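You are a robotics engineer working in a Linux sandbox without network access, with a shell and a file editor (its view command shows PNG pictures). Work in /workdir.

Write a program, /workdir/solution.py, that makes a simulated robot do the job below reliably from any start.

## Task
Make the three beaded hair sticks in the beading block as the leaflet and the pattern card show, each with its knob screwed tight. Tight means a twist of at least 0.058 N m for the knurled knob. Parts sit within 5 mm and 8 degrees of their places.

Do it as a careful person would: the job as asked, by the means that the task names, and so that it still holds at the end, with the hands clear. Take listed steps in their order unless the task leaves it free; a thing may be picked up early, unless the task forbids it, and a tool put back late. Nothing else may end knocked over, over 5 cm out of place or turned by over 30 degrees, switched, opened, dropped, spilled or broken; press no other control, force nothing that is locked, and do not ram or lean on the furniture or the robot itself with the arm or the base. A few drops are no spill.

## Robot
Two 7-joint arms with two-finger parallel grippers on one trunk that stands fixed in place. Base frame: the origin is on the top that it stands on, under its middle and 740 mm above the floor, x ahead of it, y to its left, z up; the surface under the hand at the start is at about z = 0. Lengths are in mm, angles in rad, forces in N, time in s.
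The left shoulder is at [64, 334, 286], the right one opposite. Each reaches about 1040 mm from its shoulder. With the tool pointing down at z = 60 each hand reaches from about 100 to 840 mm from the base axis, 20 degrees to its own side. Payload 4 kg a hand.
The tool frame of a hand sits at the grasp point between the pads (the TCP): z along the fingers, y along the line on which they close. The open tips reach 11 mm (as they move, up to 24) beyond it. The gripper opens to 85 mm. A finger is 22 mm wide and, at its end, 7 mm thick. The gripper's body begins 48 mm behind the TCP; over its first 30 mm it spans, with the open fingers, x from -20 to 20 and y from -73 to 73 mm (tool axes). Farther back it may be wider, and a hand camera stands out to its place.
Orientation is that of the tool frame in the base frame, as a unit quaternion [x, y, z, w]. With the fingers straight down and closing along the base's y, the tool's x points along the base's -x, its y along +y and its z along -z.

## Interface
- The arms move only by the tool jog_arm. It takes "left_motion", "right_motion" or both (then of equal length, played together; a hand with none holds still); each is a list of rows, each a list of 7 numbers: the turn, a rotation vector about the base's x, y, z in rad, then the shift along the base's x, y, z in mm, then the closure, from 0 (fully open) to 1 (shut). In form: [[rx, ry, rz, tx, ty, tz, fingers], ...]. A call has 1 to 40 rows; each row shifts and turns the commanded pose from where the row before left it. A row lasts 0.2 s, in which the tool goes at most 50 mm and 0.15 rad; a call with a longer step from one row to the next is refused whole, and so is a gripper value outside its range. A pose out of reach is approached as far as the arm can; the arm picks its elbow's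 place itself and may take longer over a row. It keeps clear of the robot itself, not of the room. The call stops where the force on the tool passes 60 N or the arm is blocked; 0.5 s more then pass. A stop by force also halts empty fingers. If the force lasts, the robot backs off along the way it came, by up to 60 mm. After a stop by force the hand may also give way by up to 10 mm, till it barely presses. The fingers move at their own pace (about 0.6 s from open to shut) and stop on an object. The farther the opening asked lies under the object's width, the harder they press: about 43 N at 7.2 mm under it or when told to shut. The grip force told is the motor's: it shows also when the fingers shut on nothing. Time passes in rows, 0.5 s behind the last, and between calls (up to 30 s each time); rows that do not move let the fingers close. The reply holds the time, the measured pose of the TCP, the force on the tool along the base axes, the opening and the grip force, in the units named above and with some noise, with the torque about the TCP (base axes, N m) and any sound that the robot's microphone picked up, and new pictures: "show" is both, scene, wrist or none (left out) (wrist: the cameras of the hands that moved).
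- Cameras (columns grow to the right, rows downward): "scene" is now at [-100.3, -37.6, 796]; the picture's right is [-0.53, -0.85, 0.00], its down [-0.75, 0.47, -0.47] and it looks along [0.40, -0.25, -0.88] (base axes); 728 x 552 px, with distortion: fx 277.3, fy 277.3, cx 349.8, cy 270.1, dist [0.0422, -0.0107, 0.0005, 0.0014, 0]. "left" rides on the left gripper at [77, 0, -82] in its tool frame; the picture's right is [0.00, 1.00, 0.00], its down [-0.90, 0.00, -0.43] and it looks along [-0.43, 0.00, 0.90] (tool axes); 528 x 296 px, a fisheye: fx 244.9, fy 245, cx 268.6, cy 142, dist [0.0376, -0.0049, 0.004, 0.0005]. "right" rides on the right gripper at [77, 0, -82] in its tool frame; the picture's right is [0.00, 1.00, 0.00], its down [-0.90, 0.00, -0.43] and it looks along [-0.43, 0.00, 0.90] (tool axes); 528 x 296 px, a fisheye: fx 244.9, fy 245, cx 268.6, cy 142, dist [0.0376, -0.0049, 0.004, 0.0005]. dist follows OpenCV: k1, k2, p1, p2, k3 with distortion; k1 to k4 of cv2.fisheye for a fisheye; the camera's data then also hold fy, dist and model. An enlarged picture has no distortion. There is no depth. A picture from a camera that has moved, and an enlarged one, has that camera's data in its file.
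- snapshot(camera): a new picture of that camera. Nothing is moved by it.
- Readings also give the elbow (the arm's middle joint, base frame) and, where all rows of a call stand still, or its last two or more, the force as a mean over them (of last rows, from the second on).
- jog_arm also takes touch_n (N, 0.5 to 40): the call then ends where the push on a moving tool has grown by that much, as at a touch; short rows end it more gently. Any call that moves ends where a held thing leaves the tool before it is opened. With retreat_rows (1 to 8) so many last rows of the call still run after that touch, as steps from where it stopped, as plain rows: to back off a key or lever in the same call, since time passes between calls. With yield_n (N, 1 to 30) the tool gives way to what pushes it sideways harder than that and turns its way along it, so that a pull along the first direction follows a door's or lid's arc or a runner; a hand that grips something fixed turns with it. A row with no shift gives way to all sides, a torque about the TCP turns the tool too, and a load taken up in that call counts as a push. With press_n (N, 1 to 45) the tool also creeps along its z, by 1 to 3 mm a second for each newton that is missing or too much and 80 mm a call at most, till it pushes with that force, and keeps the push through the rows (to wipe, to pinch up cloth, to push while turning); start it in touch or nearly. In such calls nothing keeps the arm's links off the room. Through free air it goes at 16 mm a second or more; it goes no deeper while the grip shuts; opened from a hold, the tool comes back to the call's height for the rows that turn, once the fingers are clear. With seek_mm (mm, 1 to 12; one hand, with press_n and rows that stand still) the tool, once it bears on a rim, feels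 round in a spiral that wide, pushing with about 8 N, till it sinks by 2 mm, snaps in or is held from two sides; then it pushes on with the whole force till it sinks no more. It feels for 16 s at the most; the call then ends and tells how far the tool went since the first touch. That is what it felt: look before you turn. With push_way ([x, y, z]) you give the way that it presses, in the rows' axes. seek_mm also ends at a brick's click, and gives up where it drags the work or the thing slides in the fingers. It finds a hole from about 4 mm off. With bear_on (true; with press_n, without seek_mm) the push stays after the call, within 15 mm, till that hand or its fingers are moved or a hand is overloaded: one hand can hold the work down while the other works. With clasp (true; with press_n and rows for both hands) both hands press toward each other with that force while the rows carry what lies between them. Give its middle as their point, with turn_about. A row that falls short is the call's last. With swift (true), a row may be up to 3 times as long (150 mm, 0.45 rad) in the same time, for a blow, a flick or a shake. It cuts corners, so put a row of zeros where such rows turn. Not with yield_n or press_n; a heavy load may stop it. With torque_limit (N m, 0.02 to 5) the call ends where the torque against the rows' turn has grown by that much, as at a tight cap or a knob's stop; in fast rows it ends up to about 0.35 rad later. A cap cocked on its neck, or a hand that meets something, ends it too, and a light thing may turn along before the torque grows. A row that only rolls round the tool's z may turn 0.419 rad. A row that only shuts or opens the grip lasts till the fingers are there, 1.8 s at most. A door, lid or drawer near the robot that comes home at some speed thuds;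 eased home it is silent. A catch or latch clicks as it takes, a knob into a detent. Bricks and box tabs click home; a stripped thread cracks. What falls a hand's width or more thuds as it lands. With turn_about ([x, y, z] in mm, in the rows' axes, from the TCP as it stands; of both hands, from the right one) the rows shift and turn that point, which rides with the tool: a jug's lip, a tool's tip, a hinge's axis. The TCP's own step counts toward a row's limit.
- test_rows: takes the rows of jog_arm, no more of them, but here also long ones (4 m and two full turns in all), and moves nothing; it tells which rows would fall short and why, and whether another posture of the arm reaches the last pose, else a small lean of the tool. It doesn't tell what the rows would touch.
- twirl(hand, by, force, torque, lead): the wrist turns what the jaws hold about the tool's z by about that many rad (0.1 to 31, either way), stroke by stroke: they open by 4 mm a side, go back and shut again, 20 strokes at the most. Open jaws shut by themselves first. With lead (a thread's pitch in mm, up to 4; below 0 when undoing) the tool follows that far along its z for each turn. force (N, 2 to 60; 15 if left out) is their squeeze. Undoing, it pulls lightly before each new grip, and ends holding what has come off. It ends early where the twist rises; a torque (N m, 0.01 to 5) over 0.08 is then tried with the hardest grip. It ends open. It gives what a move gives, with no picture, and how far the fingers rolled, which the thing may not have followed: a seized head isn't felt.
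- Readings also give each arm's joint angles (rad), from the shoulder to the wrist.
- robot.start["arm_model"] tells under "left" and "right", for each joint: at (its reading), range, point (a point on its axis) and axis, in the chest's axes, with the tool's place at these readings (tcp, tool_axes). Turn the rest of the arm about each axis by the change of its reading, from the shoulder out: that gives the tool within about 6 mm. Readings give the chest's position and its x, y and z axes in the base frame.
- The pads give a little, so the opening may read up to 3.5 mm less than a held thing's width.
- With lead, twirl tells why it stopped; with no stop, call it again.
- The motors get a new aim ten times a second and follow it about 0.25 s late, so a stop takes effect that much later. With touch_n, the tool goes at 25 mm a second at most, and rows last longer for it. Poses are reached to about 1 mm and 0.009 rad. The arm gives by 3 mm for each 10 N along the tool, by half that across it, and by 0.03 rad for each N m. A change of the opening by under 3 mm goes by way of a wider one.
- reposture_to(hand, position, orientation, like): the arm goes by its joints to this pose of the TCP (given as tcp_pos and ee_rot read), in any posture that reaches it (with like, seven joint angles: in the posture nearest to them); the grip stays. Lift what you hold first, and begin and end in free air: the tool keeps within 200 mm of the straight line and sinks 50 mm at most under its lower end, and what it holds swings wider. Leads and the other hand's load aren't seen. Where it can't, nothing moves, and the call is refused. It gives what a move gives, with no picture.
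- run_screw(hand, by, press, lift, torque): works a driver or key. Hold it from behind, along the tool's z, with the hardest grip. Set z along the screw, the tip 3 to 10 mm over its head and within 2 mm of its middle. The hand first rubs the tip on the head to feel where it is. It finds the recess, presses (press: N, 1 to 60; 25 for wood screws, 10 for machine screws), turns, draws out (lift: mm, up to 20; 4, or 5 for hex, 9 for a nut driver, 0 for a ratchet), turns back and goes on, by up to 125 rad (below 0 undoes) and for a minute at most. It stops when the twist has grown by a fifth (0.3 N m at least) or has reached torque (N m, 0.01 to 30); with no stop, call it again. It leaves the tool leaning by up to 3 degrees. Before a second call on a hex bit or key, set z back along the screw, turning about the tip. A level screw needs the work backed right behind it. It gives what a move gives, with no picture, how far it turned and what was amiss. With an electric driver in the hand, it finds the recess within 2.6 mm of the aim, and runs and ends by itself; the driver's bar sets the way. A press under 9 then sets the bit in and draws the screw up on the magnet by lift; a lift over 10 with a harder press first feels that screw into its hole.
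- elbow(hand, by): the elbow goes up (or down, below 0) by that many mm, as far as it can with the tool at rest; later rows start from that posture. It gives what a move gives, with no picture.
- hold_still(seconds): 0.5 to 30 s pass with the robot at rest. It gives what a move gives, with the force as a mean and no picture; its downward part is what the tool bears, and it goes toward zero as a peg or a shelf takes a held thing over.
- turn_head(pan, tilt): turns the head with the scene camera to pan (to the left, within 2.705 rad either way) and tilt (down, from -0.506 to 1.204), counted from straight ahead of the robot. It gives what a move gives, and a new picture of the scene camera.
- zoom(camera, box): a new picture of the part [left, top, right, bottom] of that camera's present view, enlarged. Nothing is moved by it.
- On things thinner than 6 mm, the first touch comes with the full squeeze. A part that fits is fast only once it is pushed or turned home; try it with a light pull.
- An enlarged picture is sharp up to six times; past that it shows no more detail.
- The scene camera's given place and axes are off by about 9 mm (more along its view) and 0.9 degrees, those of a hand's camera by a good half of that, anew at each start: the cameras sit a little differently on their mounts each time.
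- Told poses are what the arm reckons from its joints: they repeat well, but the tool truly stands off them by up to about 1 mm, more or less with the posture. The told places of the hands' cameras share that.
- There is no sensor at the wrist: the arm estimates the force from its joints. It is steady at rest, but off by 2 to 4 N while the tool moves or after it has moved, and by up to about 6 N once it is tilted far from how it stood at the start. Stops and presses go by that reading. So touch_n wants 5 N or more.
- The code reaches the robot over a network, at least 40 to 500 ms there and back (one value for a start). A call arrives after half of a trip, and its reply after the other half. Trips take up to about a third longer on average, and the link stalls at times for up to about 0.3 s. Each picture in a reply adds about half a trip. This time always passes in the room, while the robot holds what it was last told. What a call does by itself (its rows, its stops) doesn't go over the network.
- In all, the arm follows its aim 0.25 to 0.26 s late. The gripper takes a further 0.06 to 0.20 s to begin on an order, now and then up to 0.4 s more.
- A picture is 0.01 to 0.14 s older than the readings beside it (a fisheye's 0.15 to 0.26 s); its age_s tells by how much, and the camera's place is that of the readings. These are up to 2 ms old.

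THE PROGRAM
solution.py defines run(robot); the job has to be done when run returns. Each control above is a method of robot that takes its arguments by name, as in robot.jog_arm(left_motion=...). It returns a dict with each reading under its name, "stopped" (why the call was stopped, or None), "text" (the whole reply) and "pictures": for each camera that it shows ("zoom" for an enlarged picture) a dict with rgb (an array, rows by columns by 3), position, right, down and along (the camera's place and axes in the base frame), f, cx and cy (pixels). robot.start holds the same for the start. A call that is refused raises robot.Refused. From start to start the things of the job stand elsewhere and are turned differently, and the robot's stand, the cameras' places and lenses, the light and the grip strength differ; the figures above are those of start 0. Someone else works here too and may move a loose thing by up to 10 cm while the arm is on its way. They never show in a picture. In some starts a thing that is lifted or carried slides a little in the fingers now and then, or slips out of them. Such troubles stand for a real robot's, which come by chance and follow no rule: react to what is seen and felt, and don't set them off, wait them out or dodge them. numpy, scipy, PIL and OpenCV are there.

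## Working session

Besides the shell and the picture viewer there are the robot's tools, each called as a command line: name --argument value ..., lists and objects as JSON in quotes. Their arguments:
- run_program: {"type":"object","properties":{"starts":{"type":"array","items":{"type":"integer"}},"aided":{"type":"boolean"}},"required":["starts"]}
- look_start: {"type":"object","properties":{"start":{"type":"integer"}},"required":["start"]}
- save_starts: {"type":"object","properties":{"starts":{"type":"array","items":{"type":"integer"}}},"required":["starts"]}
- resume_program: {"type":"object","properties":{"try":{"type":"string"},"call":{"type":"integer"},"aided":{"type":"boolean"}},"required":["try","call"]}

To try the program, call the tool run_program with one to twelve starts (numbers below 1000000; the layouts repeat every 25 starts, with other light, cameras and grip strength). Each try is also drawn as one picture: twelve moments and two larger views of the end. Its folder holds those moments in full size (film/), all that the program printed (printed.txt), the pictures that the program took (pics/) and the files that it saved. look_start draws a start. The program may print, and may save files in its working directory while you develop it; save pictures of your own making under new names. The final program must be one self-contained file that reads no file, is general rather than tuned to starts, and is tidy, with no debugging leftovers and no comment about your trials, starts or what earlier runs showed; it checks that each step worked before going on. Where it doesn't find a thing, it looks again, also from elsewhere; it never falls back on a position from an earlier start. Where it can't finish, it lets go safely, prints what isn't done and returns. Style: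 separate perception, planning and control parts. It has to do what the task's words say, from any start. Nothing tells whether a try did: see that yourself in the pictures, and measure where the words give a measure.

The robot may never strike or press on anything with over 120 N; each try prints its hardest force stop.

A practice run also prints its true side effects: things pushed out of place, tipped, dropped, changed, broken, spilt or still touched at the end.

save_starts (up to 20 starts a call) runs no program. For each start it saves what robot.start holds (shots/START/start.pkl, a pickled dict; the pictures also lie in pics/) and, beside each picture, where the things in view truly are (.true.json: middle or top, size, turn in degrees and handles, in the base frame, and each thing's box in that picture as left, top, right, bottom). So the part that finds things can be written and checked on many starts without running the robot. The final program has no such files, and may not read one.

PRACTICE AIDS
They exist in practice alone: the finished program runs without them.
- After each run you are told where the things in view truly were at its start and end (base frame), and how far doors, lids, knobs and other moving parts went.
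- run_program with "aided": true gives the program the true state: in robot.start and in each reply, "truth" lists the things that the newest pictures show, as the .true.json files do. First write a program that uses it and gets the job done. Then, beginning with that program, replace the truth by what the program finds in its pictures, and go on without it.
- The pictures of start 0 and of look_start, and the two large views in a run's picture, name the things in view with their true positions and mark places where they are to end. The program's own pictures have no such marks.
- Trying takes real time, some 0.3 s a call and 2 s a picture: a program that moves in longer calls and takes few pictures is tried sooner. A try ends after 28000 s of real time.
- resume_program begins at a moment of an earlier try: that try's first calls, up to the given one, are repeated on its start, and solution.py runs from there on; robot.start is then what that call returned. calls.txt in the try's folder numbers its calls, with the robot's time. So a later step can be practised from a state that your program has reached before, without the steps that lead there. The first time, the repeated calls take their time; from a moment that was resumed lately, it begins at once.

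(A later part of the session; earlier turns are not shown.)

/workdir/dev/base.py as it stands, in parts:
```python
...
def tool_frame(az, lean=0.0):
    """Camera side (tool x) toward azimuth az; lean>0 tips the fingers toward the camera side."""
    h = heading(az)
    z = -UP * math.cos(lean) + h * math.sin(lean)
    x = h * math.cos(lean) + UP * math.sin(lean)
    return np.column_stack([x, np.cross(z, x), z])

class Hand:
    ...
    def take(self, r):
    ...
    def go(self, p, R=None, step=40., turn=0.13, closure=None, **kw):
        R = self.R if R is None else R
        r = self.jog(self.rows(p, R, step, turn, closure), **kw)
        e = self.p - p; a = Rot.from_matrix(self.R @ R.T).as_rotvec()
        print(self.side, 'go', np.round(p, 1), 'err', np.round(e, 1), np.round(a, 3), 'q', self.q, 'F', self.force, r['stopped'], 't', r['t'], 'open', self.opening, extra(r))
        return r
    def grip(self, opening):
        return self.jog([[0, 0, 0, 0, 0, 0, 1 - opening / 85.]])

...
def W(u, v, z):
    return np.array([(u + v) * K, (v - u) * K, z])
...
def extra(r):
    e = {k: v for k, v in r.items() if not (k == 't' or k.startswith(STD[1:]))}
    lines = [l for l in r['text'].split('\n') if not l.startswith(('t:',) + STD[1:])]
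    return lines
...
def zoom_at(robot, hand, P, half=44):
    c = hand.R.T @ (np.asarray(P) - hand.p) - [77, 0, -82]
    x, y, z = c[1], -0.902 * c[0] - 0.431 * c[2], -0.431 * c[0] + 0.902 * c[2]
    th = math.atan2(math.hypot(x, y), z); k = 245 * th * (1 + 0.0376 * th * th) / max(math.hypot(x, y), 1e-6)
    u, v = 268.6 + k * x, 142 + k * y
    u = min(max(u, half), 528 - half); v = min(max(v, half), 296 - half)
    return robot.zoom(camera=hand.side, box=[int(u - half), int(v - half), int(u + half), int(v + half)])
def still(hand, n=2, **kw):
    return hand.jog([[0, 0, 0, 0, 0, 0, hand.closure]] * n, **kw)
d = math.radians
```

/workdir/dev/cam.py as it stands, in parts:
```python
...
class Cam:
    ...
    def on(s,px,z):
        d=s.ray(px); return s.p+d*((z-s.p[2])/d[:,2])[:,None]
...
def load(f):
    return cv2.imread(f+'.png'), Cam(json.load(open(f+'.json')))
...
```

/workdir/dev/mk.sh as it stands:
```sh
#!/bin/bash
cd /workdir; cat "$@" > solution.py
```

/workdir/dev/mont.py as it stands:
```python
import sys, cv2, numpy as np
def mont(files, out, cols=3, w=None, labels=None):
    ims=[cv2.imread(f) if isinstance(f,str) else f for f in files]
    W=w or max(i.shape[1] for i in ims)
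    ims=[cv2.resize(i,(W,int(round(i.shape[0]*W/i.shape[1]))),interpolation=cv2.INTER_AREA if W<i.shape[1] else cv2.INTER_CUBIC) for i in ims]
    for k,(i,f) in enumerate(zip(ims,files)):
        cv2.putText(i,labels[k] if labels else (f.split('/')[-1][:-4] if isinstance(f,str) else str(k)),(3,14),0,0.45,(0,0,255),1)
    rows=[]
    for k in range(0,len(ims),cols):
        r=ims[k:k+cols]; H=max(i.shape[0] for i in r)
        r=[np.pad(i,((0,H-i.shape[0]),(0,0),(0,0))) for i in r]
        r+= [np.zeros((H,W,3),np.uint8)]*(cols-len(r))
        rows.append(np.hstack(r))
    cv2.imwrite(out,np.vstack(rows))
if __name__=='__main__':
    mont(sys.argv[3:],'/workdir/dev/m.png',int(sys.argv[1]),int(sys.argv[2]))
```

```bash
mkdir -p /workdir/dev/src; cd /workdir; cat > dev/kin.py <<'E'
import numpy as np, pickle, math
from scipy.spatial.transform import Rotation as Rot
def rotm(w):
    return Rot.from_rotvec(w).as_matrix()
class Kin:
    def __init__(s, start, side):
        m = start['arm_model'][side]
        c, A = np.array(start['chest position']), np.array(start['chest axes'])
        s.q0 = np.array(m['at']); s.pts = c + np.array(m['point']) @ A; s.ax = np.array(m['axis']) @ A
        s.ax /= np.linalg.norm(s.ax, axis=1)[:, None]
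        s.tcp = c + np.array(m['tcp']) @ A; s.R = Rot.from_matrix((np.array(m['tool_axes']) @ A).T).as_matrix(); s.lim = np.array(m['range'])
    def fk(s, q):
        R, t = np.eye(3), np.zeros(3); P, A = [], []
        for p, a, dq in zip(s.pts, s.ax, q - s.q0):
            P.append(R @ p + t); A.append(R @ a)
            Rn = R @ rotm(a * dq); t = P[-1] - Rn @ p; R = Rn
        return np.array(P), np.array(A), R @ s.tcp + t, R @ s.R
    def step(s, q, p, R, W=np.ones(7), it=3):
        for _ in range(it):
            P, A, tp, tR = s.fk(q)
            J = np.vstack([np.cross(A, tp - P).T / 300, A.T]) * W
            e = np.r_[(p - tp) / 300, Rot.from_matrix(R @ tR.T).as_rotvec()]
            q = q + W * (J.T @ np.linalg.solve(J @ J.T + 1e-5 * np.eye(6), e))
        return q
    def follow(s, q, p, R, W=np.ones(7), n=20):
        _, _, p0, R0 = s.fk(q); w = Rot.from_matrix(R @ R0.T).as_rotvec()
        for k in range(1, n + 1):
            q = s.step(q, p0 + (p - p0) * k / n, rotm(w * k / n) @ R0, W, 2)
        return q
if __name__ == '__main__':
    import re
    np.set_printoptions(precision=3, suppress=True, linewidth=200)
    st = pickle.load(open('shots/0/start.pkl', 'rb'))
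    K = {s: Kin(st, s) for s in ('left', 'right')}
    for s in K:
        P, A, tp, R = K[s].fk(np.zeros(7)); print(s); print(P); print(A); print(tp); print(R)
    for run in ('004', '005', '006', '009', '011'):
        q = {s: K[s].q0 for s in K}
        for l in open(f'runs/{run}_start0/printed.txt'):
            m = re.match(r'(\w+) go .* q \[(.*?)\] F', l)
            if not m: continue
            s = m[1]; q1 = np.array(m[2].split(), float)
            _, _, p, R = K[s].fk(q1)
            if np.abs(q1 - q[s]).max() > .3 and not (run == '009' and q[s] is K[s].q0):
                print(run, s, 'from', q[s], 'to', q1, 'q3 pred %.3f' % K[s].follow(q[s], p, R)[2])
            q[s] = q1
E
python3 dev/kin.py | cut -c1-170 | head -90
```

```text
left
[[  59.9    329.9    157.6  ]
 [  59.857  335.291  285.9  ]
 [  59.903  341.612  496.359]
 [  59.93   335.261  706.68 ]
 [  59.894  328.922  915.084]
 [  59.857  328.717 1021.056]
 [  59.908  328.54  1188.556]]
[[ 0.  0. -1.]
 [ 0.  1.  0.]
 [ 0. -0.  1.]
 [-0.  1.  0.]
 [-0. -0.  1.]
 [ 0.  1.  0.]
 [ 0. -0.  1.]]
[  59.929  328.568 1330.557]
[[-1. -0.  0.]
 [ 0. -1. -0.]
 [ 0. -0.  1.]]
right
[[  59.9   -330.1    157.6  ]
 [  59.871 -335.449  285.9  ]
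 [  59.949 -341.87   496.356]
 [  59.913 -335.55   706.657]
 [  59.921 -329.087  915.062]
 [  59.869 -328.97  1021.023]
 [  59.885 -328.748 1188.523]]
[[ 0.  0.  1.]
 [-0.  1.  0.]
 [-0.  0. -1.]
 [-0.  1. -0.]
 [-0. -0. -1.]
 [-0.  1.  0.]
 [-0.  0. -1.]]
[  59.841 -328.707 1330.523]
[[-1.  0.  0.]
 [-0. -1. -0.]
 [ 0. -0.  1.]]
004 right from [-0.358  0.206  0.373  1.491 -0.075  1.459 -2.409] to [-0.145  0.108  0.148  1.908 -0.017  1.122 -2.056] q3 pred 0.139
004 right from [-0.15   0.113  0.15   1.899 -0.023  1.133 -2.051] to [ 0.044  0.209  0.051  2.222 -0.01   0.717 -2.344] q3 pred 0.045
004 right from [ 0.044  0.209  0.051  2.222 -0.01   0.717 -2.344] to [-0.496  0.192  0.319  2.032 -0.077  0.925 -1.497] q3 pred 0.298
004 right from [-0.496  0.192  0.319  2.032 -0.077  0.925 -1.497] to [-1.035  0.417 -0.199  2.443 -0.733  0.407 -0.805] q3 pred 0.008
004 right from [-1.035  0.417 -0.199  2.443 -0.733  0.407 -0.805] to [-0.442  0.052  0.026  2.192  0.     0.895 -1.895] q3 pred -0.003
004 right from [-0.442  0.052  0.026  2.192  0.     0.895 -1.895] to [-0.415  0.592  0.094  1.934 -0.103  0.621 -1.773] q3 pred 0.023
004 right from [-0.415  0.592  0.094  1.934 -0.103  0.621 -1.773] to [-0.559  0.311  0.155  1.506 -0.047  1.33  -1.642] q3 pred 0.159
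005 right from [-0.358  0.206  0.373  1.491 -0.075  1.459 -2.409] to [-0.229  0.113  0.194  1.765 -0.019  1.267 -1.929] q3 pred 0.188
005 right from [-0.229  0.113  0.194  1.765 -0.019  1.267 -1.929] to [-0.405  0.058 -0.265  2.525  0.03   0.562 -2.236] q3 pred 0.059
005 right from [-0.405  0.058 -0.265  2.525  0.03   0.562 -2.236] to [-0.454  0.178 -0.393  2.391  0.117  0.588 -1.248] q3 pred -0.426
005 right from [-0.454  0.178 -0.393  2.391  0.117  0.588 -1.248] to [-0.658  0.208 -0.637  2.386  0.22   0.6   -0.328] q3 pred -0.612
005 right from [-0.658  0.208 -0.637  2.386  0.22   0.6   -0.328] to [-0.904  0.134 -0.85   2.431  0.175  0.635  0.616] q3 pred -0.881
005 right from [-0.904  0.134 -0.85   2.431  0.175  0.635  0.616] to [-1.653  0.157 -1.368  2.529 -0.021  0.475  1.011] q3 pred -0.886
005 right from [-1.653  0.157 -1.368  2.529 -0.021  0.475  1.011] to [-1.712  0.298 -1.557  2.529  0.337  0.487  0.529] q3 pred -1.394
005 right from [-1.712  0.298 -1.557  2.529  0.337  0.487  0.529] to [-1.243  0.445 -0.801  1.63   0.337  1.208 -0.419] q3 pred -0.810
005 left from [ 0.715  0.56  -0.032  0.907  0.018  1.673  2.402] to [ 1.253  0.387  0.15   1.138 -0.056  1.616  0.805] q3 pred 0.142
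005 left from [ 1.253  0.387  0.15   1.138 -0.056  1.616  0.805] to [ 1.689  0.445  0.265  1.218 -0.113  1.494 -0.654] q3 pred 0.304
005 left from [ 1.689  0.445  0.265  1.218 -0.113  1.494 -0.654] to [ 1.682  0.62   0.257  1.655 -0.192  0.89  -0.572] q3 pred 0.230
005 left from [ 1.599  0.728  0.218  1.682 -0.216  0.757 -0.489] to [ 1.419  0.853  0.227  1.134 -0.187  1.178 -0.408] q3 pred 0.238
005 left from [ 1.419  0.853  0.227  1.134 -0.187  1.178 -0.408] to [ 1.518  0.815  0.328  1.297 -0.086  0.757 -0.483] q3 pred 0.334
005 left from [ 1.518  0.815  0.328  1.297 -0.086  0.757 -0.483] to [ 1.147  0.773 -0.106  1.326 -0.068  0.716  0.407] q3 pred -0.120
005 left from [ 1.147  0.773 -0.106  1.326 -0.068  0.716  0.407] to [ 1.819  0.836  0.361  1.934 -0.969 -0.585  0.187] q3 pred 0.752
005 left from [ 1.819  0.836  0.361  1.934 -0.969 -0.585  0.187] to [ 1.756  1.141  0.187  1.883 -0.899 -1.36  -0.01 ] q3 pred 0.404
005 right from [-1.243  0.445 -0.801  1.63   0.337  1.208 -0.419] to [-1.157  0.682 -0.749  1.59   0.255  1.545 -0.443] q3 pred -0.748
006 right from [-0.358  0.206  0.373  1.491 -0.075  1.459 -2.409] to [-0.588  0.332  0.145  1.649 -0.054  1.166 -0.822] q3 pred 0.127
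006 left from [ 0.715  0.56  -0.032  0.907  0.018  1.673  2.402] to [ 1.251  0.387  0.147  1.14  -0.056  1.614  0.803] q3 pred 0.142
006 left from [ 1.251  0.387  0.147  1.14  -0.056  1.614  0.803] to [ 1.621  0.445  0.279  1.222 -0.122  1.492 -0.576] q3 pred 0.317
006 left from [ 1.621  0.445  0.279  1.222 -0.122  1.492 -0.576] to [ 1.618  0.684  0.255  1.649 -0.211  0.836 -0.492] q3 pred 0.231
006 left from [ 1.717  0.553  0.4    1.485 -0.01   0.853 -0.609] to [ 1.248  1.119 -0.494  1.834  2.529  1.655 -2.649] q3 pred 1.466
009 left from [ 1.206  1.014 -0.623  1.918  2.384  1.541 -2.562] to [ 1.047  0.483 -0.813  1.319  0.501  1.401 -1.065] q3 pred -1.267
009 left from [ 1.047  0.483 -0.813  1.319  0.501  1.401 -1.065] to [ 0.485 -0.265 -0.611  1.791 -0.155  1.562 -0.291] q3 pred -0.617
009 right from [-0.588  0.342  0.147  1.667 -0.058  1.138 -0.822] to [-0.422  0.426 -0.194  1.548  0.084  1.175  0.021] q3 pred -0.212
009 right from [-0.422  0.426 -0.194  1.548  0.084  1.175  0.021] to [-0.394  0.654 -0.164  1.778  0.159  0.717 -0.051] q3 pred -0.151
009 right from [-0.379  0.75  -0.141  1.799  0.175  0.609 -0.061] to [-0.424  0.426 -0.195  1.545  0.084  1.182  0.021] q3 pred -0.209
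009 right from [-0.424  0.426 -0.195  1.545  0.084  1.182  0.021] to [-0.579  0.038 -0.384  2.138  0.019  0.958  0.974] q3 pred -0.400
009 right from [-0.529  0.206 -0.365  2.276  0.112  0.677  0.869] to [-0.576  0.005 -0.365  2.087  0.     1.047  0.998] q3 pred -0.372
009 right from [-0.576  0.009 -0.365  2.086  0.     1.049  0.997] to [-0.499  0.559 -0.349  1.356  0.188  1.265  1.272] q3 pred -0.363
009 right from [-0.499  0.559 -0.349  1.356  0.188  1.265  1.272] to [-0.461  0.75  -0.288  1.597  0.272  0.831  1.199] q3 pred -0.290
009 right from [-0.447  0.833 -0.26   1.627  0.3    0.719  1.178] to [-0.494  0.552 -0.347  1.361  0.19   1.264  1.271] q3 pred -0.348
009 right from [-0.494  0.552 -0.347  1.361  0.19   1.264  1.271] to [-0.545  0.037 -0.337  2.136  0.009  0.967  0.986] q3 pred -0.349
009 right from [-0.511  0.169 -0.332  2.255  0.075  0.728  0.913] to [-0.543  0.003 -0.323  2.087 -0.005  1.047  1.007] q3 pred -0.329
009 right from [-0.541  0.007 -0.323  2.086 -0.003  1.049  1.005] to [-0.761  0.88  -0.105  0.716  0.082  1.557  1.025] q3 pred -0.057
009 right from [-0.761  0.88  -0.105  0.716  0.082  1.557  1.025] to [-0.766  0.986 -0.098  1.028  0.089  1.131  1.007] q3 pred -0.102
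009 right from [-0.766  1.047 -0.094  1.065  0.094  1.03   1.004] to [-0.759  0.864 -0.101  0.742  0.077  1.538  1.023] q3 pred -0.103
009 right from [-0.759  0.864 -0.101  0.742  0.077  1.538  1.023] to [-0.552  0.04  -0.342  2.128  0.012  0.977  0.983] q3 pred -0.366
009 right from [-0.536  0.014 -0.335  2.08   0.012  1.056  0.981] to [-0.485  0.213 -0.188  1.854  0.045  1.08  -0.506] q3 pred -0.157
009 right from [-0.485  0.213 -0.188  1.854  0.045  1.08  -0.506] to [-0.438  0.508 -0.143  2.107  0.136  0.536 -0.588] q3 pred -0.139
009 right from [-0.408  0.607 -0.106  2.135  0.155  0.407 -0.607] to [-0.469  0.206 -0.168  1.859  0.04   1.079 -0.496] q3 pred -0.191
009 right from [-0.469  0.206 -0.168  1.859  0.04   1.079 -0.496] to [-0.536  0.037 -0.34   2.136  0.017  0.967  0.963] q3 pred -0.368
009 right from [-0.536  0.    -0.321  2.094  0.002  1.044  0.998] to [-0.885  0.379 -0.054  1.613  0.023  1.155  0.822] q3 pred 0.012
009 right from [-0.885  0.379 -0.054  1.613  0.023  1.155  0.822] to [-0.874  0.616 -0.04   1.848  0.033  0.679  0.813] q3 pred -0.045
009 right from [-0.869  0.717 -0.033  1.874  0.038  0.55   0.808] to [-0.878  0.375 -0.049  1.613  0.021  1.154  0.833] q3 pred -0.052
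```

```bash
cd /workdir; sed -n '/^import/,/^if __name__/p' dev/kin.py | grep -v '^if __name__' > dev/kinlib.py; cat >> dev/kinlib.py <<'E'
def rz(a): c, s = math.cos(a), math.sin(a); return np.array([[c, -s, 0], [s, c, 0], [0, 0, 1.]])
def ry(a): c, s = math.cos(a), math.sin(a); return np.array([[c, 0, s], [0, 1., 0], [-s, 0, c]])
def wrap(a): return (a + math.pi) % (2 * math.pi) - math.pi
def ik(K, p, R, swivel=0., flip=False):
    P, A, tp, R0 = K.fk(np.zeros(7)); sg = np.where(np.arange(7) % 2, A[:, 1], A[:, 2]).round()
    S = np.array([P[0, 0], P[0, 1], P[1, 2]]); a, b, c = P[3, 2] - P[1, 2], P[5, 2] - P[3, 2], tp[2] - P[5, 2]
    Wr = p - c * R[:, 2] - S; dd = np.linalg.norm(Wr); n = Wr / dd
    if dd > a + b - 1: return None
    al = (a * a + dd * dd - b * b) / 2 / dd; side = np.cross([0, 0, 1.], n); side /= np.linalg.norm(side)
    E = al * n + math.sqrt(a * a - al * al) * (math.cos(swivel) * np.cross(n, side) + math.sin(swivel) * side)
    q1 = math.atan2(E[1], E[0]); q2 = math.acos(E[2] / a)
    if E[:2] @ n[:2] < 0: q1, q2 = wrap(q1 + math.pi), -q2
    F = rz(q1) @ ry(q2); f = F.T @ (Wr - E) / b
    q3, q4 = math.atan2(f[1], f[0]), math.acos(f[2])
    M = (F @ rz(q3) @ ry(q4)).T @ R @ R0.T
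    q5, q6, q7 = math.atan2(M[1, 2], M[0, 2]), math.acos(M[2, 2]), math.atan2(M[2, 1], -M[2, 0])
    if flip: q5, q6, q7 = wrap(q5 + math.pi), -q6, wrap(q7 + math.pi)
    return K.step(np.array([q1, q2, q3, q4, q5, q6, q7]) * sg, p, R)
E
python3 - <<'E'
import sys; sys.path.insert(0,'/workdir/dev')
from kinlib import *; from base import *; from cam import uv
st = pickle.load(open('/workdir/shots/0/start.pkl', 'rb'))
K=Kin(st,'left')
for u in (355,430,505):
  for psi in (0,30,65,90):
    for e in (35,48):
        R=tool_frame(d(315-psi+180),-d(90-e)); p=W(u,-40,80)
        for fl in (0,1):
            q=ik(K,p,R,0,fl)
            if q is not None and (np.abs(q)<K.lim[:,1]).all(): print(u,psi,e,q,uv(K.fk(q)[0][[3,5]]).round().ravel())
E
python3 - <<'E'
import pickle
st = pickle.load(open('/workdir/shots/0/start.pkl', 'rb'))
open('/workdir/dev/start0.py','w').write('START0='+repr({k:st[k] for k in ('arm_model','chest position','chest axes')})+'\n')
E
```

```text
355 0 35 [1.607 0.881 0.    1.917 2.076 0.755 0.368] [ 34.  41. 554. 101. -40. 258.]
355 0 35 [ 1.606  0.881  0.     1.919 -1.062 -0.756 -2.777] [ 34.  42. 554. 101. -40. 257.]
355 0 48 [1.534 0.798 0.    1.802 1.653 0.474 0.875] [ 34.  75. 580. 148. -40. 310.]
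355 0 48 [ 1.534  0.798  0.001  1.804 -1.484 -0.474 -2.272] [ 34.  75. 580. 148. -40. 310.]
355 65 35 [ 0.977  0.896  0.001  1.86  -1.905  0.778 -0.449] [133. 218. 549. 248. 190. 257.]
355 65 35 [ 0.976  0.896  0.001  1.858  1.24  -0.778  2.69 ] [133. 218. 549. 248. 190. 258.]
355 65 48 [ 1.055  0.815  0.     1.758 -1.503  0.536 -0.934] [106. 199. 575. 267. 148. 310.]
355 65 48 [ 1.056  0.815  0.001  1.755  1.643 -0.536  2.203] [105. 199. 575. 268. 148. 310.]
355 90 35 [ 0.897  1.018  0.     1.47  -1.244  1.035 -0.779] [166. 241. 507. 355. 214. 257.]
355 90 35 [ 0.897  1.018  0.001  1.468  1.899 -1.036  2.36 ] [165. 241. 507. 355. 213. 258.]
355 90 48 [ 0.979  0.934  0.     1.441 -0.999  0.896 -1.059] [142. 216. 536. 355. 167. 310.]
355 90 48 [ 0.981  0.934  0.001  1.439  2.143 -0.897  2.08 ] [142. 215. 536. 355. 167. 310.]
430 0 35 [1.494 0.934 0.    1.724 2.061 0.648 0.524] [ 70.  60. 536. 176. -40. 258.]
430 0 35 [ 1.493  0.934 -0.     1.726 -1.077 -0.649 -2.62 ] [ 70.  60. 536. 176. -40. 257.]
430 0 48 [ 1.435  0.877 -0.     1.587  1.445  0.42   1.195] [ 70.  84. 555. 223. -40. 310.]
430 0 48 [ 1.436  0.877  0.002  1.589 -1.693 -0.419 -1.952] [ 70.  84. 555. 223. -40. 310.]
430 30 35 [ 1.223  0.893 -0.     1.872 -3.015  0.585 -0.056] [108. 141. 550. 210.  87. 257.]
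430 30 48 [ 1.231  0.833 -0.001  1.705 -2.762  0.138 -0.318] [ 92. 146. 569. 251.  63. 310.]
430 30 48 [ 1.228  0.833 -0.003  1.704  0.381 -0.137  2.824] [ 93. 147. 569. 251.  64. 310.]
430 65 35 [ 0.949  0.978  0.     1.586 -1.681  0.748 -0.723] [154. 224. 521. 323. 190. 257.]
430 65 35 [ 0.949  0.978  0.001  1.584  1.463 -0.748  2.415] [154. 224. 521. 323. 190. 258.]
430 65 48 [ 1.018  0.921 -0.     1.475 -1.207  0.596 -1.248] [136. 203. 541. 342. 148. 310.]
430 65 48 [ 1.02   0.92   0.001  1.473  1.936 -0.597  1.891] [136. 203. 541. 343. 148. 310.]
430 90 35 [ 0.883  1.145  0.     1.125 -1.127  1.126 -1.004] [191. 243. 460. 430. 214. 257.]
430 90 35 [ 0.884  1.145  0.     1.123  2.015 -1.127  2.135] [191. 243. 460. 430. 213. 258.]
430 90 48 [ 0.956  1.075 -0.     1.092 -0.875  1.034 -1.25 ] [175. 218. 486. 430. 167. 310.]
430 90 48 [ 0.957  1.074  0.     1.091  2.267 -1.035  1.889] [175. 218. 486. 430. 167. 310.]
505 0 35 [1.404 1.009 0.    1.493 1.958 0.538 0.74 ] [102.  74. 510. 252. -40. 258.]
505 0 35 [ 1.403  1.009 -0.     1.496 -1.179 -0.539 -2.406] [102.  74. 510. 251. -40. 257.]
505 0 48 [ 1.356  0.978 -0.001  1.328  1.125  0.414  1.607] [106.  92. 521. 298. -40. 310.]
505 0 48 [ 1.358  0.977  0.001  1.331 -2.015 -0.412 -1.539] [105.  91. 521. 298. -40. 310.]
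505 30 35 [ 1.161  0.968 -0.001  1.618 -2.84   0.416 -0.192] [133. 153. 525. 285.  87. 257.]
505 30 35 [ 1.159  0.968 -0.002  1.618  0.304 -0.415  2.95 ] [134. 154. 525. 286.  87. 258.]
505 30 48 [ 1.17   0.937 -0.005  1.433 -1.115  0.098 -1.924] [125. 153. 535. 326.  64. 310.]
505 30 48 [ 1.174  0.937  0.002  1.431  2.026 -0.102  1.213] [125. 152. 535. 326.  63. 310.]
505 65 35 [ 0.928  1.091 -0.     1.269 -1.446  0.763 -1.023] [179. 228. 480. 398. 190. 257.]
505 65 35 [ 0.929  1.09   0.001  1.267  1.697 -0.763  2.115] [179. 228. 480. 398. 190. 258.]
505 65 48 [ 0.99   1.056 -0.001  1.138 -0.966  0.709 -1.526] [169. 206. 493. 417. 148. 310.]
505 65 48 [ 0.992  1.056  0.     1.136  2.176 -0.71   1.613] [169. 206. 493. 418. 148. 310.]
505 90 35 [ 0.873  1.342  0.     0.635 -1.022  1.274 -1.276] [218. 245. 381. 505. 214. 257.]
505 90 35 [ 0.873  1.342  0.     0.633  2.12  -1.275  1.863] [218. 245. 381. 505. 213. 258.]
505 90 48 [ 0.938  1.289 -0.     0.584 -0.772  1.247 -1.475] [209. 219. 403. 505. 167. 310.]
505 90 48 [ 0.939  1.288  0.     0.583  2.37  -1.248  1.665] [209. 219. 403. 505. 167. 310.]
```

```bash
cd /workdir; cat > dev/e9.py <<'E'
import time
def run(robot):
    R = Hand(robot, 'right'); R.closure = 1.0; L = Hand(robot, 'left')
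    KL = Kin(START0, 'left')
    F = tool_frame(d(45))
    def show(r): print('   ', [(t['name'][:4], t['centre'], t['tilt'], t['yaw'], t['foot_top_z']) for t in r.get('truth', []) if t['centre'][2] > 50 and t['name'][:4] in ('hair', 'knur')])
    def repost(p, Rm):
        q = ik(KL, p, Rm)
        try:
            r = L.take(robot.reposture_to(hand='left', position=[float(x) for x in p], orientation=[float(x) for x in Rot.from_matrix(Rm).as_quat()], like=[float(x) for x in q]))
            print('repost', q, L.q, L.p - p, r['t'], extra(r))
        except robot.Refused as e:
            print('refused', e)
    G = tool_frame(d(315 - 70 + 180), -d(45)); g = W(505, -40, 80) - 8 * G[:, 2]
    print(robot.start['t'], L.q)
    repost(g - 60 * G[:, 2] + [0, 0, 180], G)
    L.go(g - 60 * G[:, 2], G, closure=1 - 25 / 85, touch_n=10)
    time.sleep(.5); robot.snapshot(camera='left'); robot.snapshot(camera='scene')
    L.go(g, G, step=10, touch_n=10)
    r = L.grip(0); print(L.opening, L.force, extra(r))
    R.go([*W(505, -40, 0)[:2], 220], F); time.sleep(.5)
    r = zoom_at(robot, R, R.p + [0, 0, -30]); show(r)
    robot.snapshot(camera='left'); robot.snapshot(camera='scene')
E
dev/mk.sh dev/base.py dev/kinlib.py dev/start0.py dev/e9.py; tail -12 runs/009_start0/printed.txt | cut -c1-250
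```

```text
[('hexagon bead', [324.0, -386.0, 151.0], 2, -44.0, [145.0, 157.0]), ('cube bead', [325.0, -386.0, 124.0], 2, 1.0, [117.0, 131.0]), ('hair stick', [327.0, -386.0, 89.0], 2, -18.0, [5.0, 173.0]), ('disc bead', [324.0, -386.0, 161.0], 2, 134.0, [156.0,
right go [ 324.3 -386.   240. ] err [0.  0.  0.3] [0. 0. 0.] q [-0.536  0.    -0.321  2.094  0.002  1.044  0.998] F [ 0.4  0.1 -2. ] None t 149.1 open 28.8 []
right go [ 353 -659  240] err [ 0.  -0.4 -0.4] [ 0.002  0.004 -0.004] q [-0.885  0.379 -0.054  1.613  0.023  1.155  0.822] F [-0.9  0.7 -1.3] None t 151.3 open 24.0 []
right go [ 353 -659   75] err [-0.3  0.7  0.4] [ 0.    -0.002 -0.002] q [-0.874  0.616 -0.04   1.848  0.033  0.679  0.813] F [ 1.  -0.1 -0.5] None t 153.1 open 24.0 []
right go [ 353 -659   26] err [ 0.2  0.1 -0.2] [ 0.002 -0.002 -0.002] q [-0.869  0.717 -0.033  1.874  0.038  0.55   0.808] F [-0.8  0.7  1.2] None t 156.3 open 24.0 []
grip 13.6 43.5 [ 353.1 -658.9   25.9] [-1.   0.5  0.8]
right go [ 353 -659  240] err [0.4 0.5 0.5] [0.    0.002 0.006] q [-0.878  0.375 -0.049  1.613  0.021  1.154  0.833] F [0.3 1.  1. ] None t 159.5 open 13.6 []
right go [ 324.4 -386.5  220. ] err [0.2 0.1 0.1] [-0.006 -0.002 -0.004] q [-0.559  0.035 -0.358  2.136  0.021  0.969  0.972] F [-1.  -1.7  0.6] None t 161.5 open 13.6 []
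tip [ 335.263 -377.956  173.   ] dx 0
right go [ 335.4 -377.8  201.9] err [ 0.8  0.4 -0.5] [0.01  0.002 0.003] q [-0.529  0.099 -0.372  2.145  0.035  0.909  0.927] F [-0.4  0.8  0.7] None t 162.9 open 13.6 []
right go [ 335.4 -377.8  191. ] err [ 0.2 -0.7  1.1] [-0.002 -0.001  0.003] q [-0.518  0.112 -0.372  2.169  0.056  0.867  0.901] F [-0.1  0.4  1.3] None t 164.7 open 13.6 []
[ 335.6 -378.5  192.2] [0.1 0.2 1.2] [('hexagon bead', [324.0, -386.0, 151.0], 2, -44.0, [145.0, 157.0]), ('cube bead', [325.0, -386.0, 124.0], 2, 1.0, [117.0, 131.0]), ('hair stick', [327.0, -386.0, 89.0], 2, -18.0, [5.0, 173.0]), ('disc bead', [324
```

resume_program --try "runs/009_start0" --call 125 --aided true

```text
start 0: the program ran to its end; ended at 193 s after 10 calls; force stops 0; side effects: sticks stick is still touched; sticks knob is still touched; picture: runs/012_start0/film.png
truly, at the start (base frame, mm): hair stick middle [29.0, -210.0, 20.0], turned 45.0 degrees; cube bead middle [311.0, -245.0, 7.0], turned -130.0 degrees; disc bead middle [169.0, -393.0, 5.0], turned -77.0 degrees; barrel bead middle [288.0, -425.0, 7.0], turned -44.0 degrees; hexagon bead middle [364.0, -455.0, 8.0], turned -155.0 degrees; hair stick middle [63.0, -176.0, 20.0], turned 45.0 degrees; barrel bead middle [195.0, -552.0, 7.0], turned 27.0 degrees; hexagon bead middle [535.0, -750.0, 6.0], turned -71.0 degrees; cube bead middle [501.0, -459.0, 7.0], turned -56.0 degrees; disc bead middle [129.0, -284.0, 5.0], turned 165.0 degrees; hair stick middle [97.0, -142.0, 20.0], turned 45.0 degrees; disc bead middle [402.0, -446.0, 13.0], turned 44.0 degrees; cube bead middle [547.0, -474.0, 7.0], turned 110.0 degrees; hexagon bead middle [198.0, -482.0, 6.0], turned 57.0 degrees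; barrel bead middle [630.0, -677.0, 7.0], turned -158.0 degrees; knurled knob middle [170.0, -514.0, 8.0], turned -144.0 degrees
truly, at the end (base frame, mm): hair stick middle [29.0, -210.0, 20.0], turned 45.0 degrees; cube bead middle [311.0, -245.0, 7.0], turned -130.0 degrees; disc bead middle [169.0, -393.0, 5.0], turned -77.0 degrees; barrel bead middle [288.0, -425.0, 7.0], turned -44.0 degrees; hexagon bead middle [364.0, -455.0, 8.0], turned -155.0 degrees; hair stick middle [63.0, -176.0, 20.0], turned 45.0 degrees; barrel bead middle [195.0, -552.0, 7.0], turned 27.0 degrees; hexagon bead middle [327.0, -388.0, 151.0], turned -50.0 degrees; cube bead middle [328.0, -387.0, 124.0], turned -4.0 degrees; disc bead middle [129.0, -284.0, 5.0], turned 165.0 degrees; hair stick middle [328.0, -386.0, 89.0], turned -19.0 degrees; disc bead middle [327.0, -388.0, 161.0], turned 130.0 degrees; cube bead middle [327.0, -388.0, 138.0], turned 86.0 degrees; hexagon bead middle [198.0, -482.0, 6.0], turned 57.0 degrees; barrel bead middle [630.0, -677.0, 7.0], turned -158.0 degrees; knurled knob middle [170.0, -514.0, 8.0], turned -144.0 degrees
162.1 [ 0.485 -0.258 -0.609  1.789 -0.154  1.567 -0.291]
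refused it found no way there; nothing moved
left go [ 349.1 -341.8  128.1] err [-1.3 -0.   1.6] [-0.    -0.001 -0.006] q [ 0.698  1.016 -0.415  1.182 -0.56   0.705 -1.609] F [-2.   3.4 -0.2] None t 186.3 open 25.3 []
left go [ 331.2 -380.2   85.7] err [ 0.   0.2 -0.6] [-0.001  0.     0.001] q [ 0.778  1.121 -0.398  1.098 -0.567  0.651 -1.623] F [-4.2  3.5  0.6] None t 190.1 open 25.3 []
6.8 [-2.   2.5  0.6] []
right go [ 328.8 -385.4  220. ] err [0.7 0.6 0.2] [0.003 0.008 0.003] q [-0.552  0.052 -0.36   2.117  0.021  0.983  0.969] F [-0.6  0.3  0.3] None t 192.1 open 13.6 []
    [('hair', [328.0, -386.0, 89.0], 2, -19.0, [5.0, 173.0])]
```

```bash
cd /workdir; ls runs/012_start0/pics/*.png; tail -11 runs/012_start0/calls.txt; python3 dev/mont.py 3 640 $(ls runs/012_start0/pics/*.png | tail -5)
```

```text
runs/012_start0/pics/153_zoom.png
runs/012_start0/pics/157_left.png
runs/012_start0/pics/158_scene.png
runs/012_start0/pics/162_zoom.png
runs/012_start0/pics/163_left.png
runs/012_start0/pics/164_scene.png
124 161.5 s jog_arm
125 162.1 s zoom
126 186.3 s jog_arm
127 186.9 s snapshot
128 187.0 s snapshot
129 190.1 s jog_arm
130 191.3 s jog_arm
131 192.1 s jog_arm
132 192.7 s zoom
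133 192.8 s snapshot
134 192.9 s snapshot
```

View /workdir/dev/m.png

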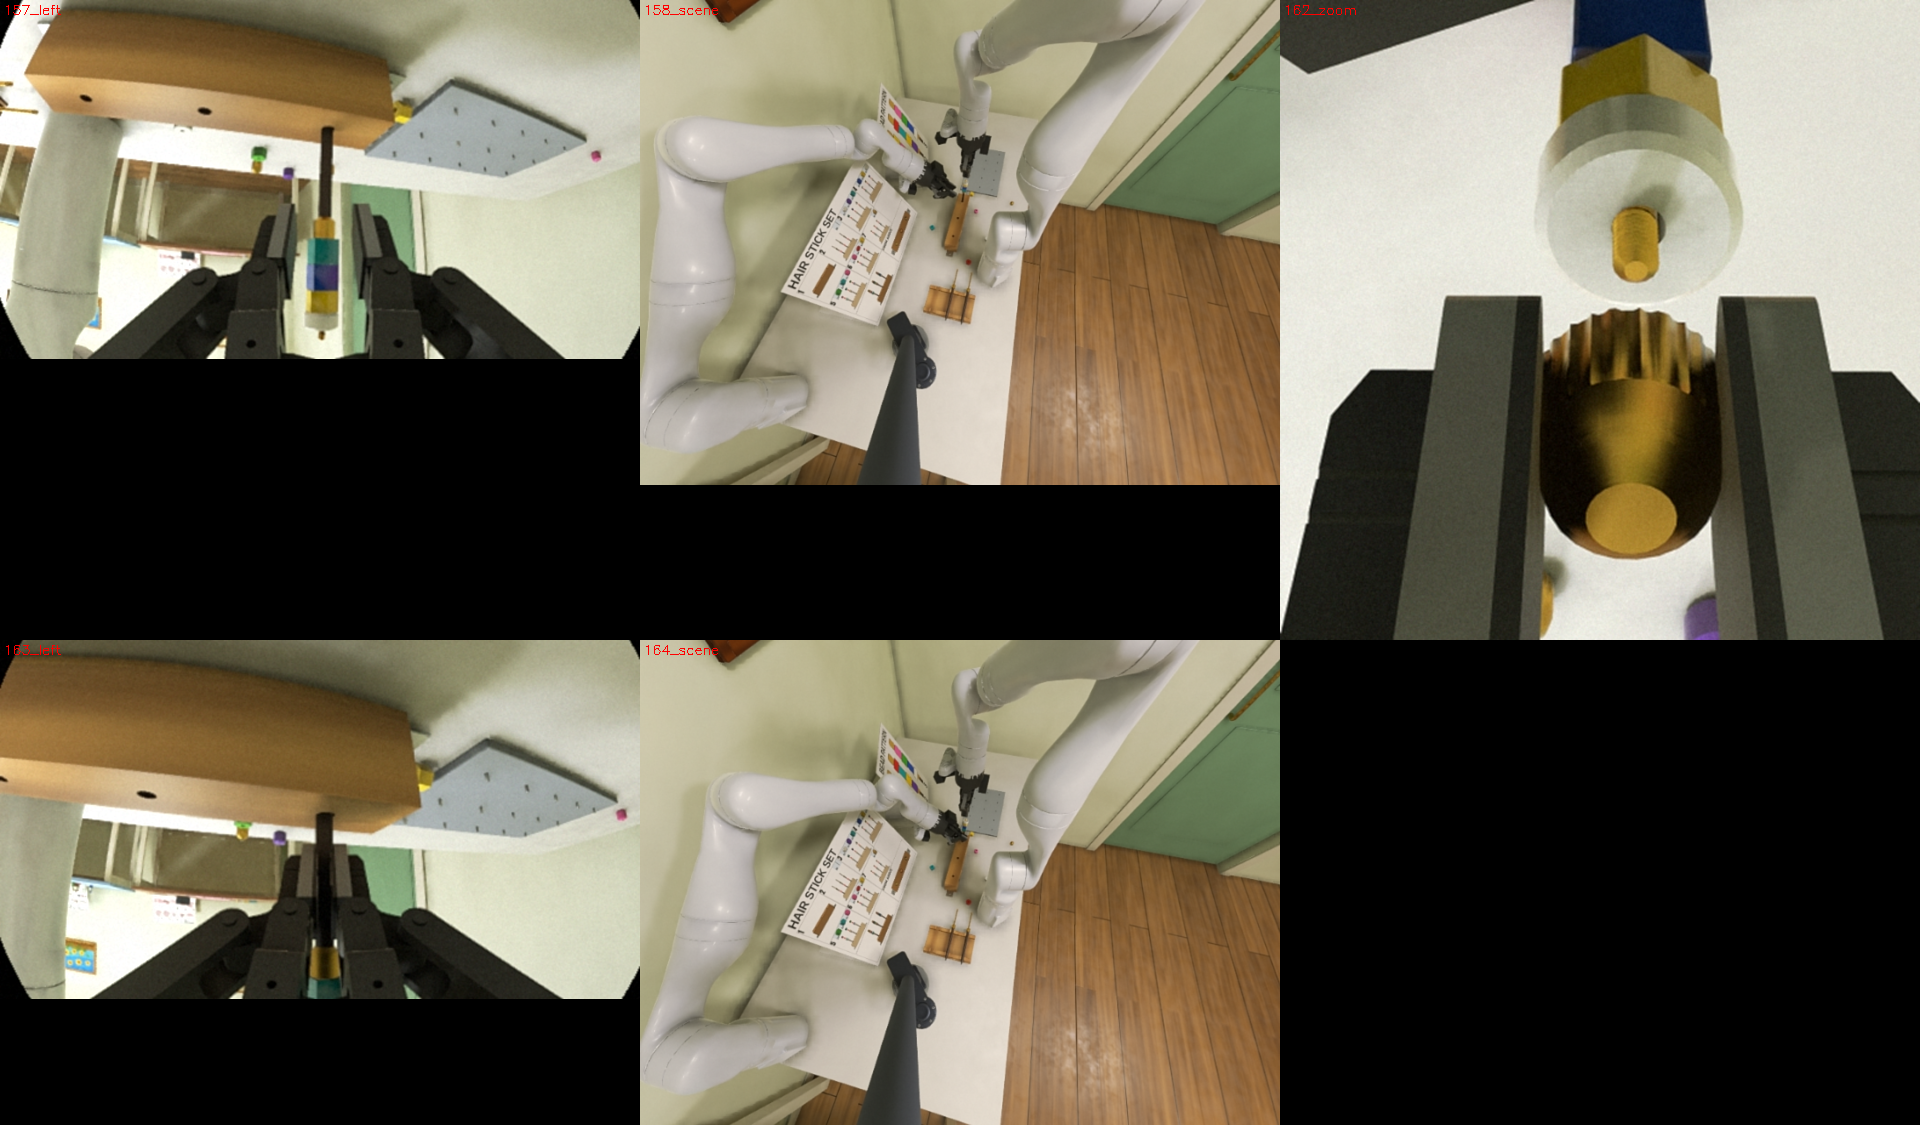

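```bash
cd /workdir; python3 - <<'E'
import sys; sys.path.insert(0,'dev')
from cam import *
from scipy.spatial.transform import Rotation as Rot
im,c=load('runs/012_start0/pics/162_zoom')
CAL = np.array([-0.26, -0.46, -0.32, -1.7, -2.33, 3.49])
c.p=c.p+c.R@CAL[3:]; c.R=c.R@Rot.from_rotvec(CAL[:3]/100).as_matrix()
print(c.on((293.2,222.2),173), c.on((289.1,426),209.6))
E
cat > dev/e10.py <<'E'
import time
def run(robot):
    R = Hand(robot, 'right'); R.closure = 1.0; L = Hand(robot, 'left'); L.closure = 1.
    F = tool_frame(d(45))
    def show(r): print('   ', [(t['name'][:4], t['centre'], t['tilt'], t['yaw'], t['foot_top_z']) for t in r.get('truth', []) if t['centre'][2] > 50 and t['name'][:4] in ('hair', 'knur')])
    xy = R.p[:2] + DXY
    R.go([*xy, 204], F); R.go([*xy, 203], F)
    R.go([*xy, 188], F, step=1, touch_n=6)
    r = still(R, 3); print(R.p, R.force); show(zoom_at(robot, R, R.p + [0, 0, -20]))
    for k in range(5):
        r = R.take(robot.twirl(hand='right', by=8, force=25, torque=0.075, lead=0.7))
        print(extra(r), R.p, R.force, r['right_moment'], R.opening, R.q[6], r['t'], r['stopped'])
        R.closure = 1 - R.opening / 85
        show(robot.zoom(camera='right', box=[220, 110, 320, 210]))
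    R.go([R.p[0], R.p[1], 240])
    show(still(R, show='wrist'))
E
```

```text
[[ 326.50395255 -389.5470699   173.        ]] [[ 329.20037788 -385.78093342  209.6       ]]
```

```bash
cd /workdir; echo "DXY=np.array([-2.6,-3.7])" > dev/tmp.py; dev/mk.sh dev/base.py dev/tmp.py dev/e10.py
```

```text
(no output)
```

resume_program --try "runs/012_start0" --call 134 --aided true

```text
start 0: the program ran to its end; ended at 246 s after 17 calls; force stops 0; side effects: sticks stick is still touched; picture: runs/013_start0/film.png
truly, at the start (base frame, mm): hair stick middle [29.0, -210.0, 20.0], turned 45.0 degrees; cube bead middle [311.0, -245.0, 7.0], turned -130.0 degrees; disc bead middle [169.0, -393.0, 5.0], turned -77.0 degrees; barrel bead middle [288.0, -425.0, 7.0], turned -44.0 degrees; hexagon bead middle [364.0, -455.0, 8.0], turned -155.0 degrees; hair stick middle [63.0, -176.0, 20.0], turned 45.0 degrees; barrel bead middle [195.0, -552.0, 7.0], turned 27.0 degrees; hexagon bead middle [535.0, -750.0, 6.0], turned -71.0 degrees; cube bead middle [501.0, -459.0, 7.0], turned -56.0 degrees; disc bead middle [129.0, -284.0, 5.0], turned 165.0 degrees; hair stick middle [97.0, -142.0, 20.0], turned 45.0 degrees; disc bead middle [402.0, -446.0, 13.0], turned 44.0 degrees; cube bead middle [547.0, -474.0, 7.0], turned 110.0 degrees; hexagon bead middle [198.0, -482.0, 6.0], turned 57.0 degrees; barrel bead middle [630.0, -677.0, 7.0], turned -158.0 degrees; knurled knob middle [170.0, -514.0, 8.0], turned -144.0 degrees
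truly, at the end (base frame, mm): hair stick middle [29.0, -210.0, 20.0], turned 45.0 degrees; cube bead middle [311.0, -245.0, 7.0], turned -130.0 degrees; disc bead middle [169.0, -393.0, 5.0], turned -77.0 degrees; barrel bead middle [288.0, -425.0, 7.0], turned -44.0 degrees; hexagon bead middle [364.0, -455.0, 8.0], turned -155.0 degrees; hair stick middle [63.0, -176.0, 20.0], turned 45.0 degrees; barrel bead middle [195.0, -552.0, 7.0], turned 27.0 degrees; hexagon bead middle [327.0, -387.0, 151.0], turned -43.0 degrees; cube bead middle [328.0, -387.0, 124.0], turned 4.0 degrees; disc bead middle [129.0, -284.0, 5.0], turned 165.0 degrees; hair stick middle [328.0, -386.0, 89.0], turned -14.0 degrees; disc bead middle [327.0, -388.0, 162.0], turned 137.0 degrees; cube bead middle [328.0, -387.0, 138.0], turned 94.0 degrees; hexagon bead middle [198.0, -482.0, 6.0], turned 57.0 degrees; barrel bead middle [630.0, -677.0, 7.0], turned -158.0 degrees; knurled knob middle [170.0, -514.0, 8.0], turned -144.0 degrees
right go [ 325.7 -389.1  204. ] err [0.7 0.1 0.7] [ 0.005 -0.007  0.   ] q [-0.562  0.066 -0.349  2.166  0.021  0.908  0.99 ] F [-1.5  0.   1.4] None t 193.7 open 13.6 []
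right go [ 325.7 -389.1  203. ] err [ 0.4  0.6 -0.8] [-0.003 -0.003  0.002] q [-0.553  0.072 -0.353  2.168  0.035  0.904  0.967] F [-2.3 -0.2  1.2] None t 194.4 open 13.6 []
right go [ 325.7 -389.1  188. ] err [ 0.6  0.4 10.9] [-0.002 -0.001  0.003] q [-0.552  0.08  -0.351  2.175  0.037  0.892  0.965] F [-3.   0.2  0.7] stopped in row 9 (right hand): the force on the tool changed by as much as was asked; the commanded pose now lies on the row's line, as far along as the tool got t 196.8 open 13.6 []
[ 326.3 -388.7  198.9] [-2.9  0.   0.6]
    [('hair', [328.0, -386.0, 89.0], 1, -15.0, [5.0, 173.0]), ('knur', [326.0, -388.0, 180.0], 0, 5.0, [173.0, 188.0])]
['heard: thud', 'fingers rolled: 3.665', 'strokes: 2'] [ 325.3 -387.9  196.8] [-0.2  1.4  0.7] [-0.05, 0.01, 0.07] 0.0 0.457 220.4 the grip shut on nothing
    [('hair', [328.0, -386.0, 89.0], 1, -14.0, [5.0, 173.0])]
['fingers rolled: 0.035', 'strokes: 2'] [ 325.6 -387.7  196.8] [-0.5  1.   0. ] [0.01, -0.03, 0.27] 12.8 0.258 236.8 it turns too hard, or the strokes slip, at about 0.02 N m
    [('hair', [328.0, -386.0, 89.0], 1, -14.0, [5.0, 173.0])]
['fingers rolled: 0.0', 'strokes: 0'] [ 325.6 -387.7  196.8] [-0.3  1.  -0.1] [-0.01, 0.01, 0.29] 0.0 0.258 239.3 the jaws are shut, and hold nothing
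    [('hair', [328.0, -386.0, 89.0], 1, -14.0, [5.0, 173.0])]
['fingers rolled: 0.0', 'strokes: 0'] [ 325.6 -387.7  196.8] [-0.3  0.7  0. ] [0.0, 0.07, 0.25] 0.0 0.258 241.6 the jaws are shut, and hold nothing
    [('hair', [328.0, -386.0, 89.0], 1, -14.0, [5.0, 173.0])]
['fingers rolled: 0.0', 'strokes: 0'] [ 325.6 -387.7  196.8] [-0.1  0.8 -0.2] [-0.04, 0.12, 0.24] 0.0 0.258 243.8 the jaws are shut, and hold nothing
    [('hair', [328.0, -386.0, 89.0], 1, -14.0, [5.0, 173.0])]
right go [ 325.6 -387.7  240. ] err [ 0.  -0.1  0.7] [-0.002 -0.002 -0.   ] q [-0.405  0.005 -0.183  2.087 -0.003  1.052  0.281] F [-0.2  0.5 -1. ] None t 244.9 open 0.0 []
    [('hair', [328.0, -386.0, 89.0], 1, -14.0, [5.0, 173.0])]
```

```bash
cd /workdir; ls runs/013_start0/pics/*.png; python3 dev/mont.py 3 528 runs/012_start0/pics/162_zoom.png $(ls runs/013_start0/pics/*zoom.png | head -3) $(ls runs/010_start0/pics/*zoom.png | head -2); cut -c1-330 runs/010_start0/printed.txt
```

```text
runs/013_start0/pics/164_scene.png
runs/013_start0/pics/169_zoom.png
runs/013_start0/pics/172_zoom.png
runs/013_start0/pics/175_zoom.png
runs/013_start0/pics/177_zoom.png
runs/013_start0/pics/179_zoom.png
runs/013_start0/pics/181_zoom.png
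runs/013_start0/pics/183_right.png
right go [ 324.  -386.4  203. ] err [-0.1  0.1  0.2] [0.003 0.008 0.003] q [-0.553  0.072 -0.356  2.166  0.03   0.916  0.969] F [-0.3  0.5  0.8] None t 162.9 open 13.6 []
right go [ 324.  -386.4  188. ] err [ 0.6 -0.1  7.9] [ 0.004 -0.009  0.   ] q [-0.555  0.077 -0.354  2.189  0.028  0.873  0.972] F [ 0.8 -1.1  1.9] stopped in row 12 (right hand): the force on the tool changed by as much as was asked; the commanded pose now lies on the row's line, as far along as the tool got t 166.4 open 13.6 [
[ 324.1 -386.2  196. ] [ 1.5 -1.4  1.7]
    [('hexa', [326.0, -386.0, 151.0], 2, -44.0, [145.0, 157.0]), ('cube', [326.0, -385.0, 124.0], 2, 1.0, [117.0, 131.0]), ('hair', [327.0, -385.0, 89.0], 2, -18.0, [5.0, 173.0]), ('disc', [325.0, -385.0, 161.0], 2, 135.0, [157.0, 166.0]), ('cube', [326.0, -386.0, 138.0], 2, 91.0, [131.0, 145.0]), ('knur', [325.0, -386.0, 177.0]
['fingers rolled: 12.008', 'strokes: 5'] [ 325.5 -385.6  195.3] [ 0.4  0.6 -0.2] [0.03, 0.15, 0.04] 21.1 215.3 None
    [('hexa', [326.0, -384.0, 151.0], 1, 1.0, [145.0, 157.0]), ('cube', [327.0, -384.0, 124.0], 1, 46.0, [117.0, 131.0]), ('hair', [328.0, -385.0, 89.0], 1, 28.0, [5.0, 173.0]), ('disc', [326.0, -384.0, 162.0], 1, -179.0, [157.0, 166.0]), ('cube', [326.0, -384.0, 138.0], 1, 136.0, [131.0, 145.0]), ('knur', [326.0, -384.0, 177.0]
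['fingers rolled: 12.008', 'strokes: 5'] [ 325.6 -386.7  195.3] [2.4 2.2 1.7] [-0.17, 0.41, 0.18] 21.1 272.2 None
    [('hexa', [325.0, -384.0, 151.0], 2, 48.0, [145.0, 157.0]), ('cube', [325.0, -385.0, 124.0], 2, 93.0, [117.0, 131.0]), ('hair', [327.0, -385.0, 89.0], 2, 75.0, [5.0, 173.0]), ('disc', [324.0, -384.0, 161.0], 2, -132.0, [157.0, 166.0]), ('cube', [325.0, -385.0, 138.0], 2, -177.0, [131.0, 145.0]), ('knur', [324.0, -384.0, 177.
['fingers rolled: 12.008', 'strokes: 6'] [ 326.2 -387.7  195. ] [ 0.8 -1.5  1.2] [0.35, 0.28, 0.24] 20.9 328.8 None
    [('hexa', [327.0, -387.0, 151.0], 1, 86.0, [145.0, 157.0]), ('cube', [327.0, -387.0, 124.0], 1, 131.0, [117.0, 131.0]), ('hair', [328.0, -386.0, 89.0], 1, 113.0, [5.0, 173.0]), ('disc', [327.0, -387.0, 162.0], 1, -94.0, [157.0, 166.0]), ('cube', [327.0, -387.0, 138.0], 1, -139.0, [131.0, 145.0]), ('knur', [327.0, -387.0, 177
right go [ 326.2 -387.7  240. ] err [ 0.3  0.3 -0.1] [-0.001 -0.002 -0.   ] q [-0.126  0.009  0.103  2.084 -0.012  1.063 -0.421] F [-1.3  1.3 -0.4] None t 329.9 open 0.0 []
    [('hexa', [325.0, -388.0, 151.0], 2, 85.0, [145.0, 157.0]), ('cube', [326.0, -387.0, 124.0], 2, 130.0, [117.0, 131.0]), ('hair', [327.0, -386.0, 89.0], 2, 111.0, [5.0, 173.0]), ('disc', [325.0, -388.0, 161.0], 2, -95.0, [157.0, 166.0]), ('cube', [326.0, -387.0, 138.0], 2, -140.0, [131.0, 145.0]), ('knur', [325.0, -388.0, 177
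```

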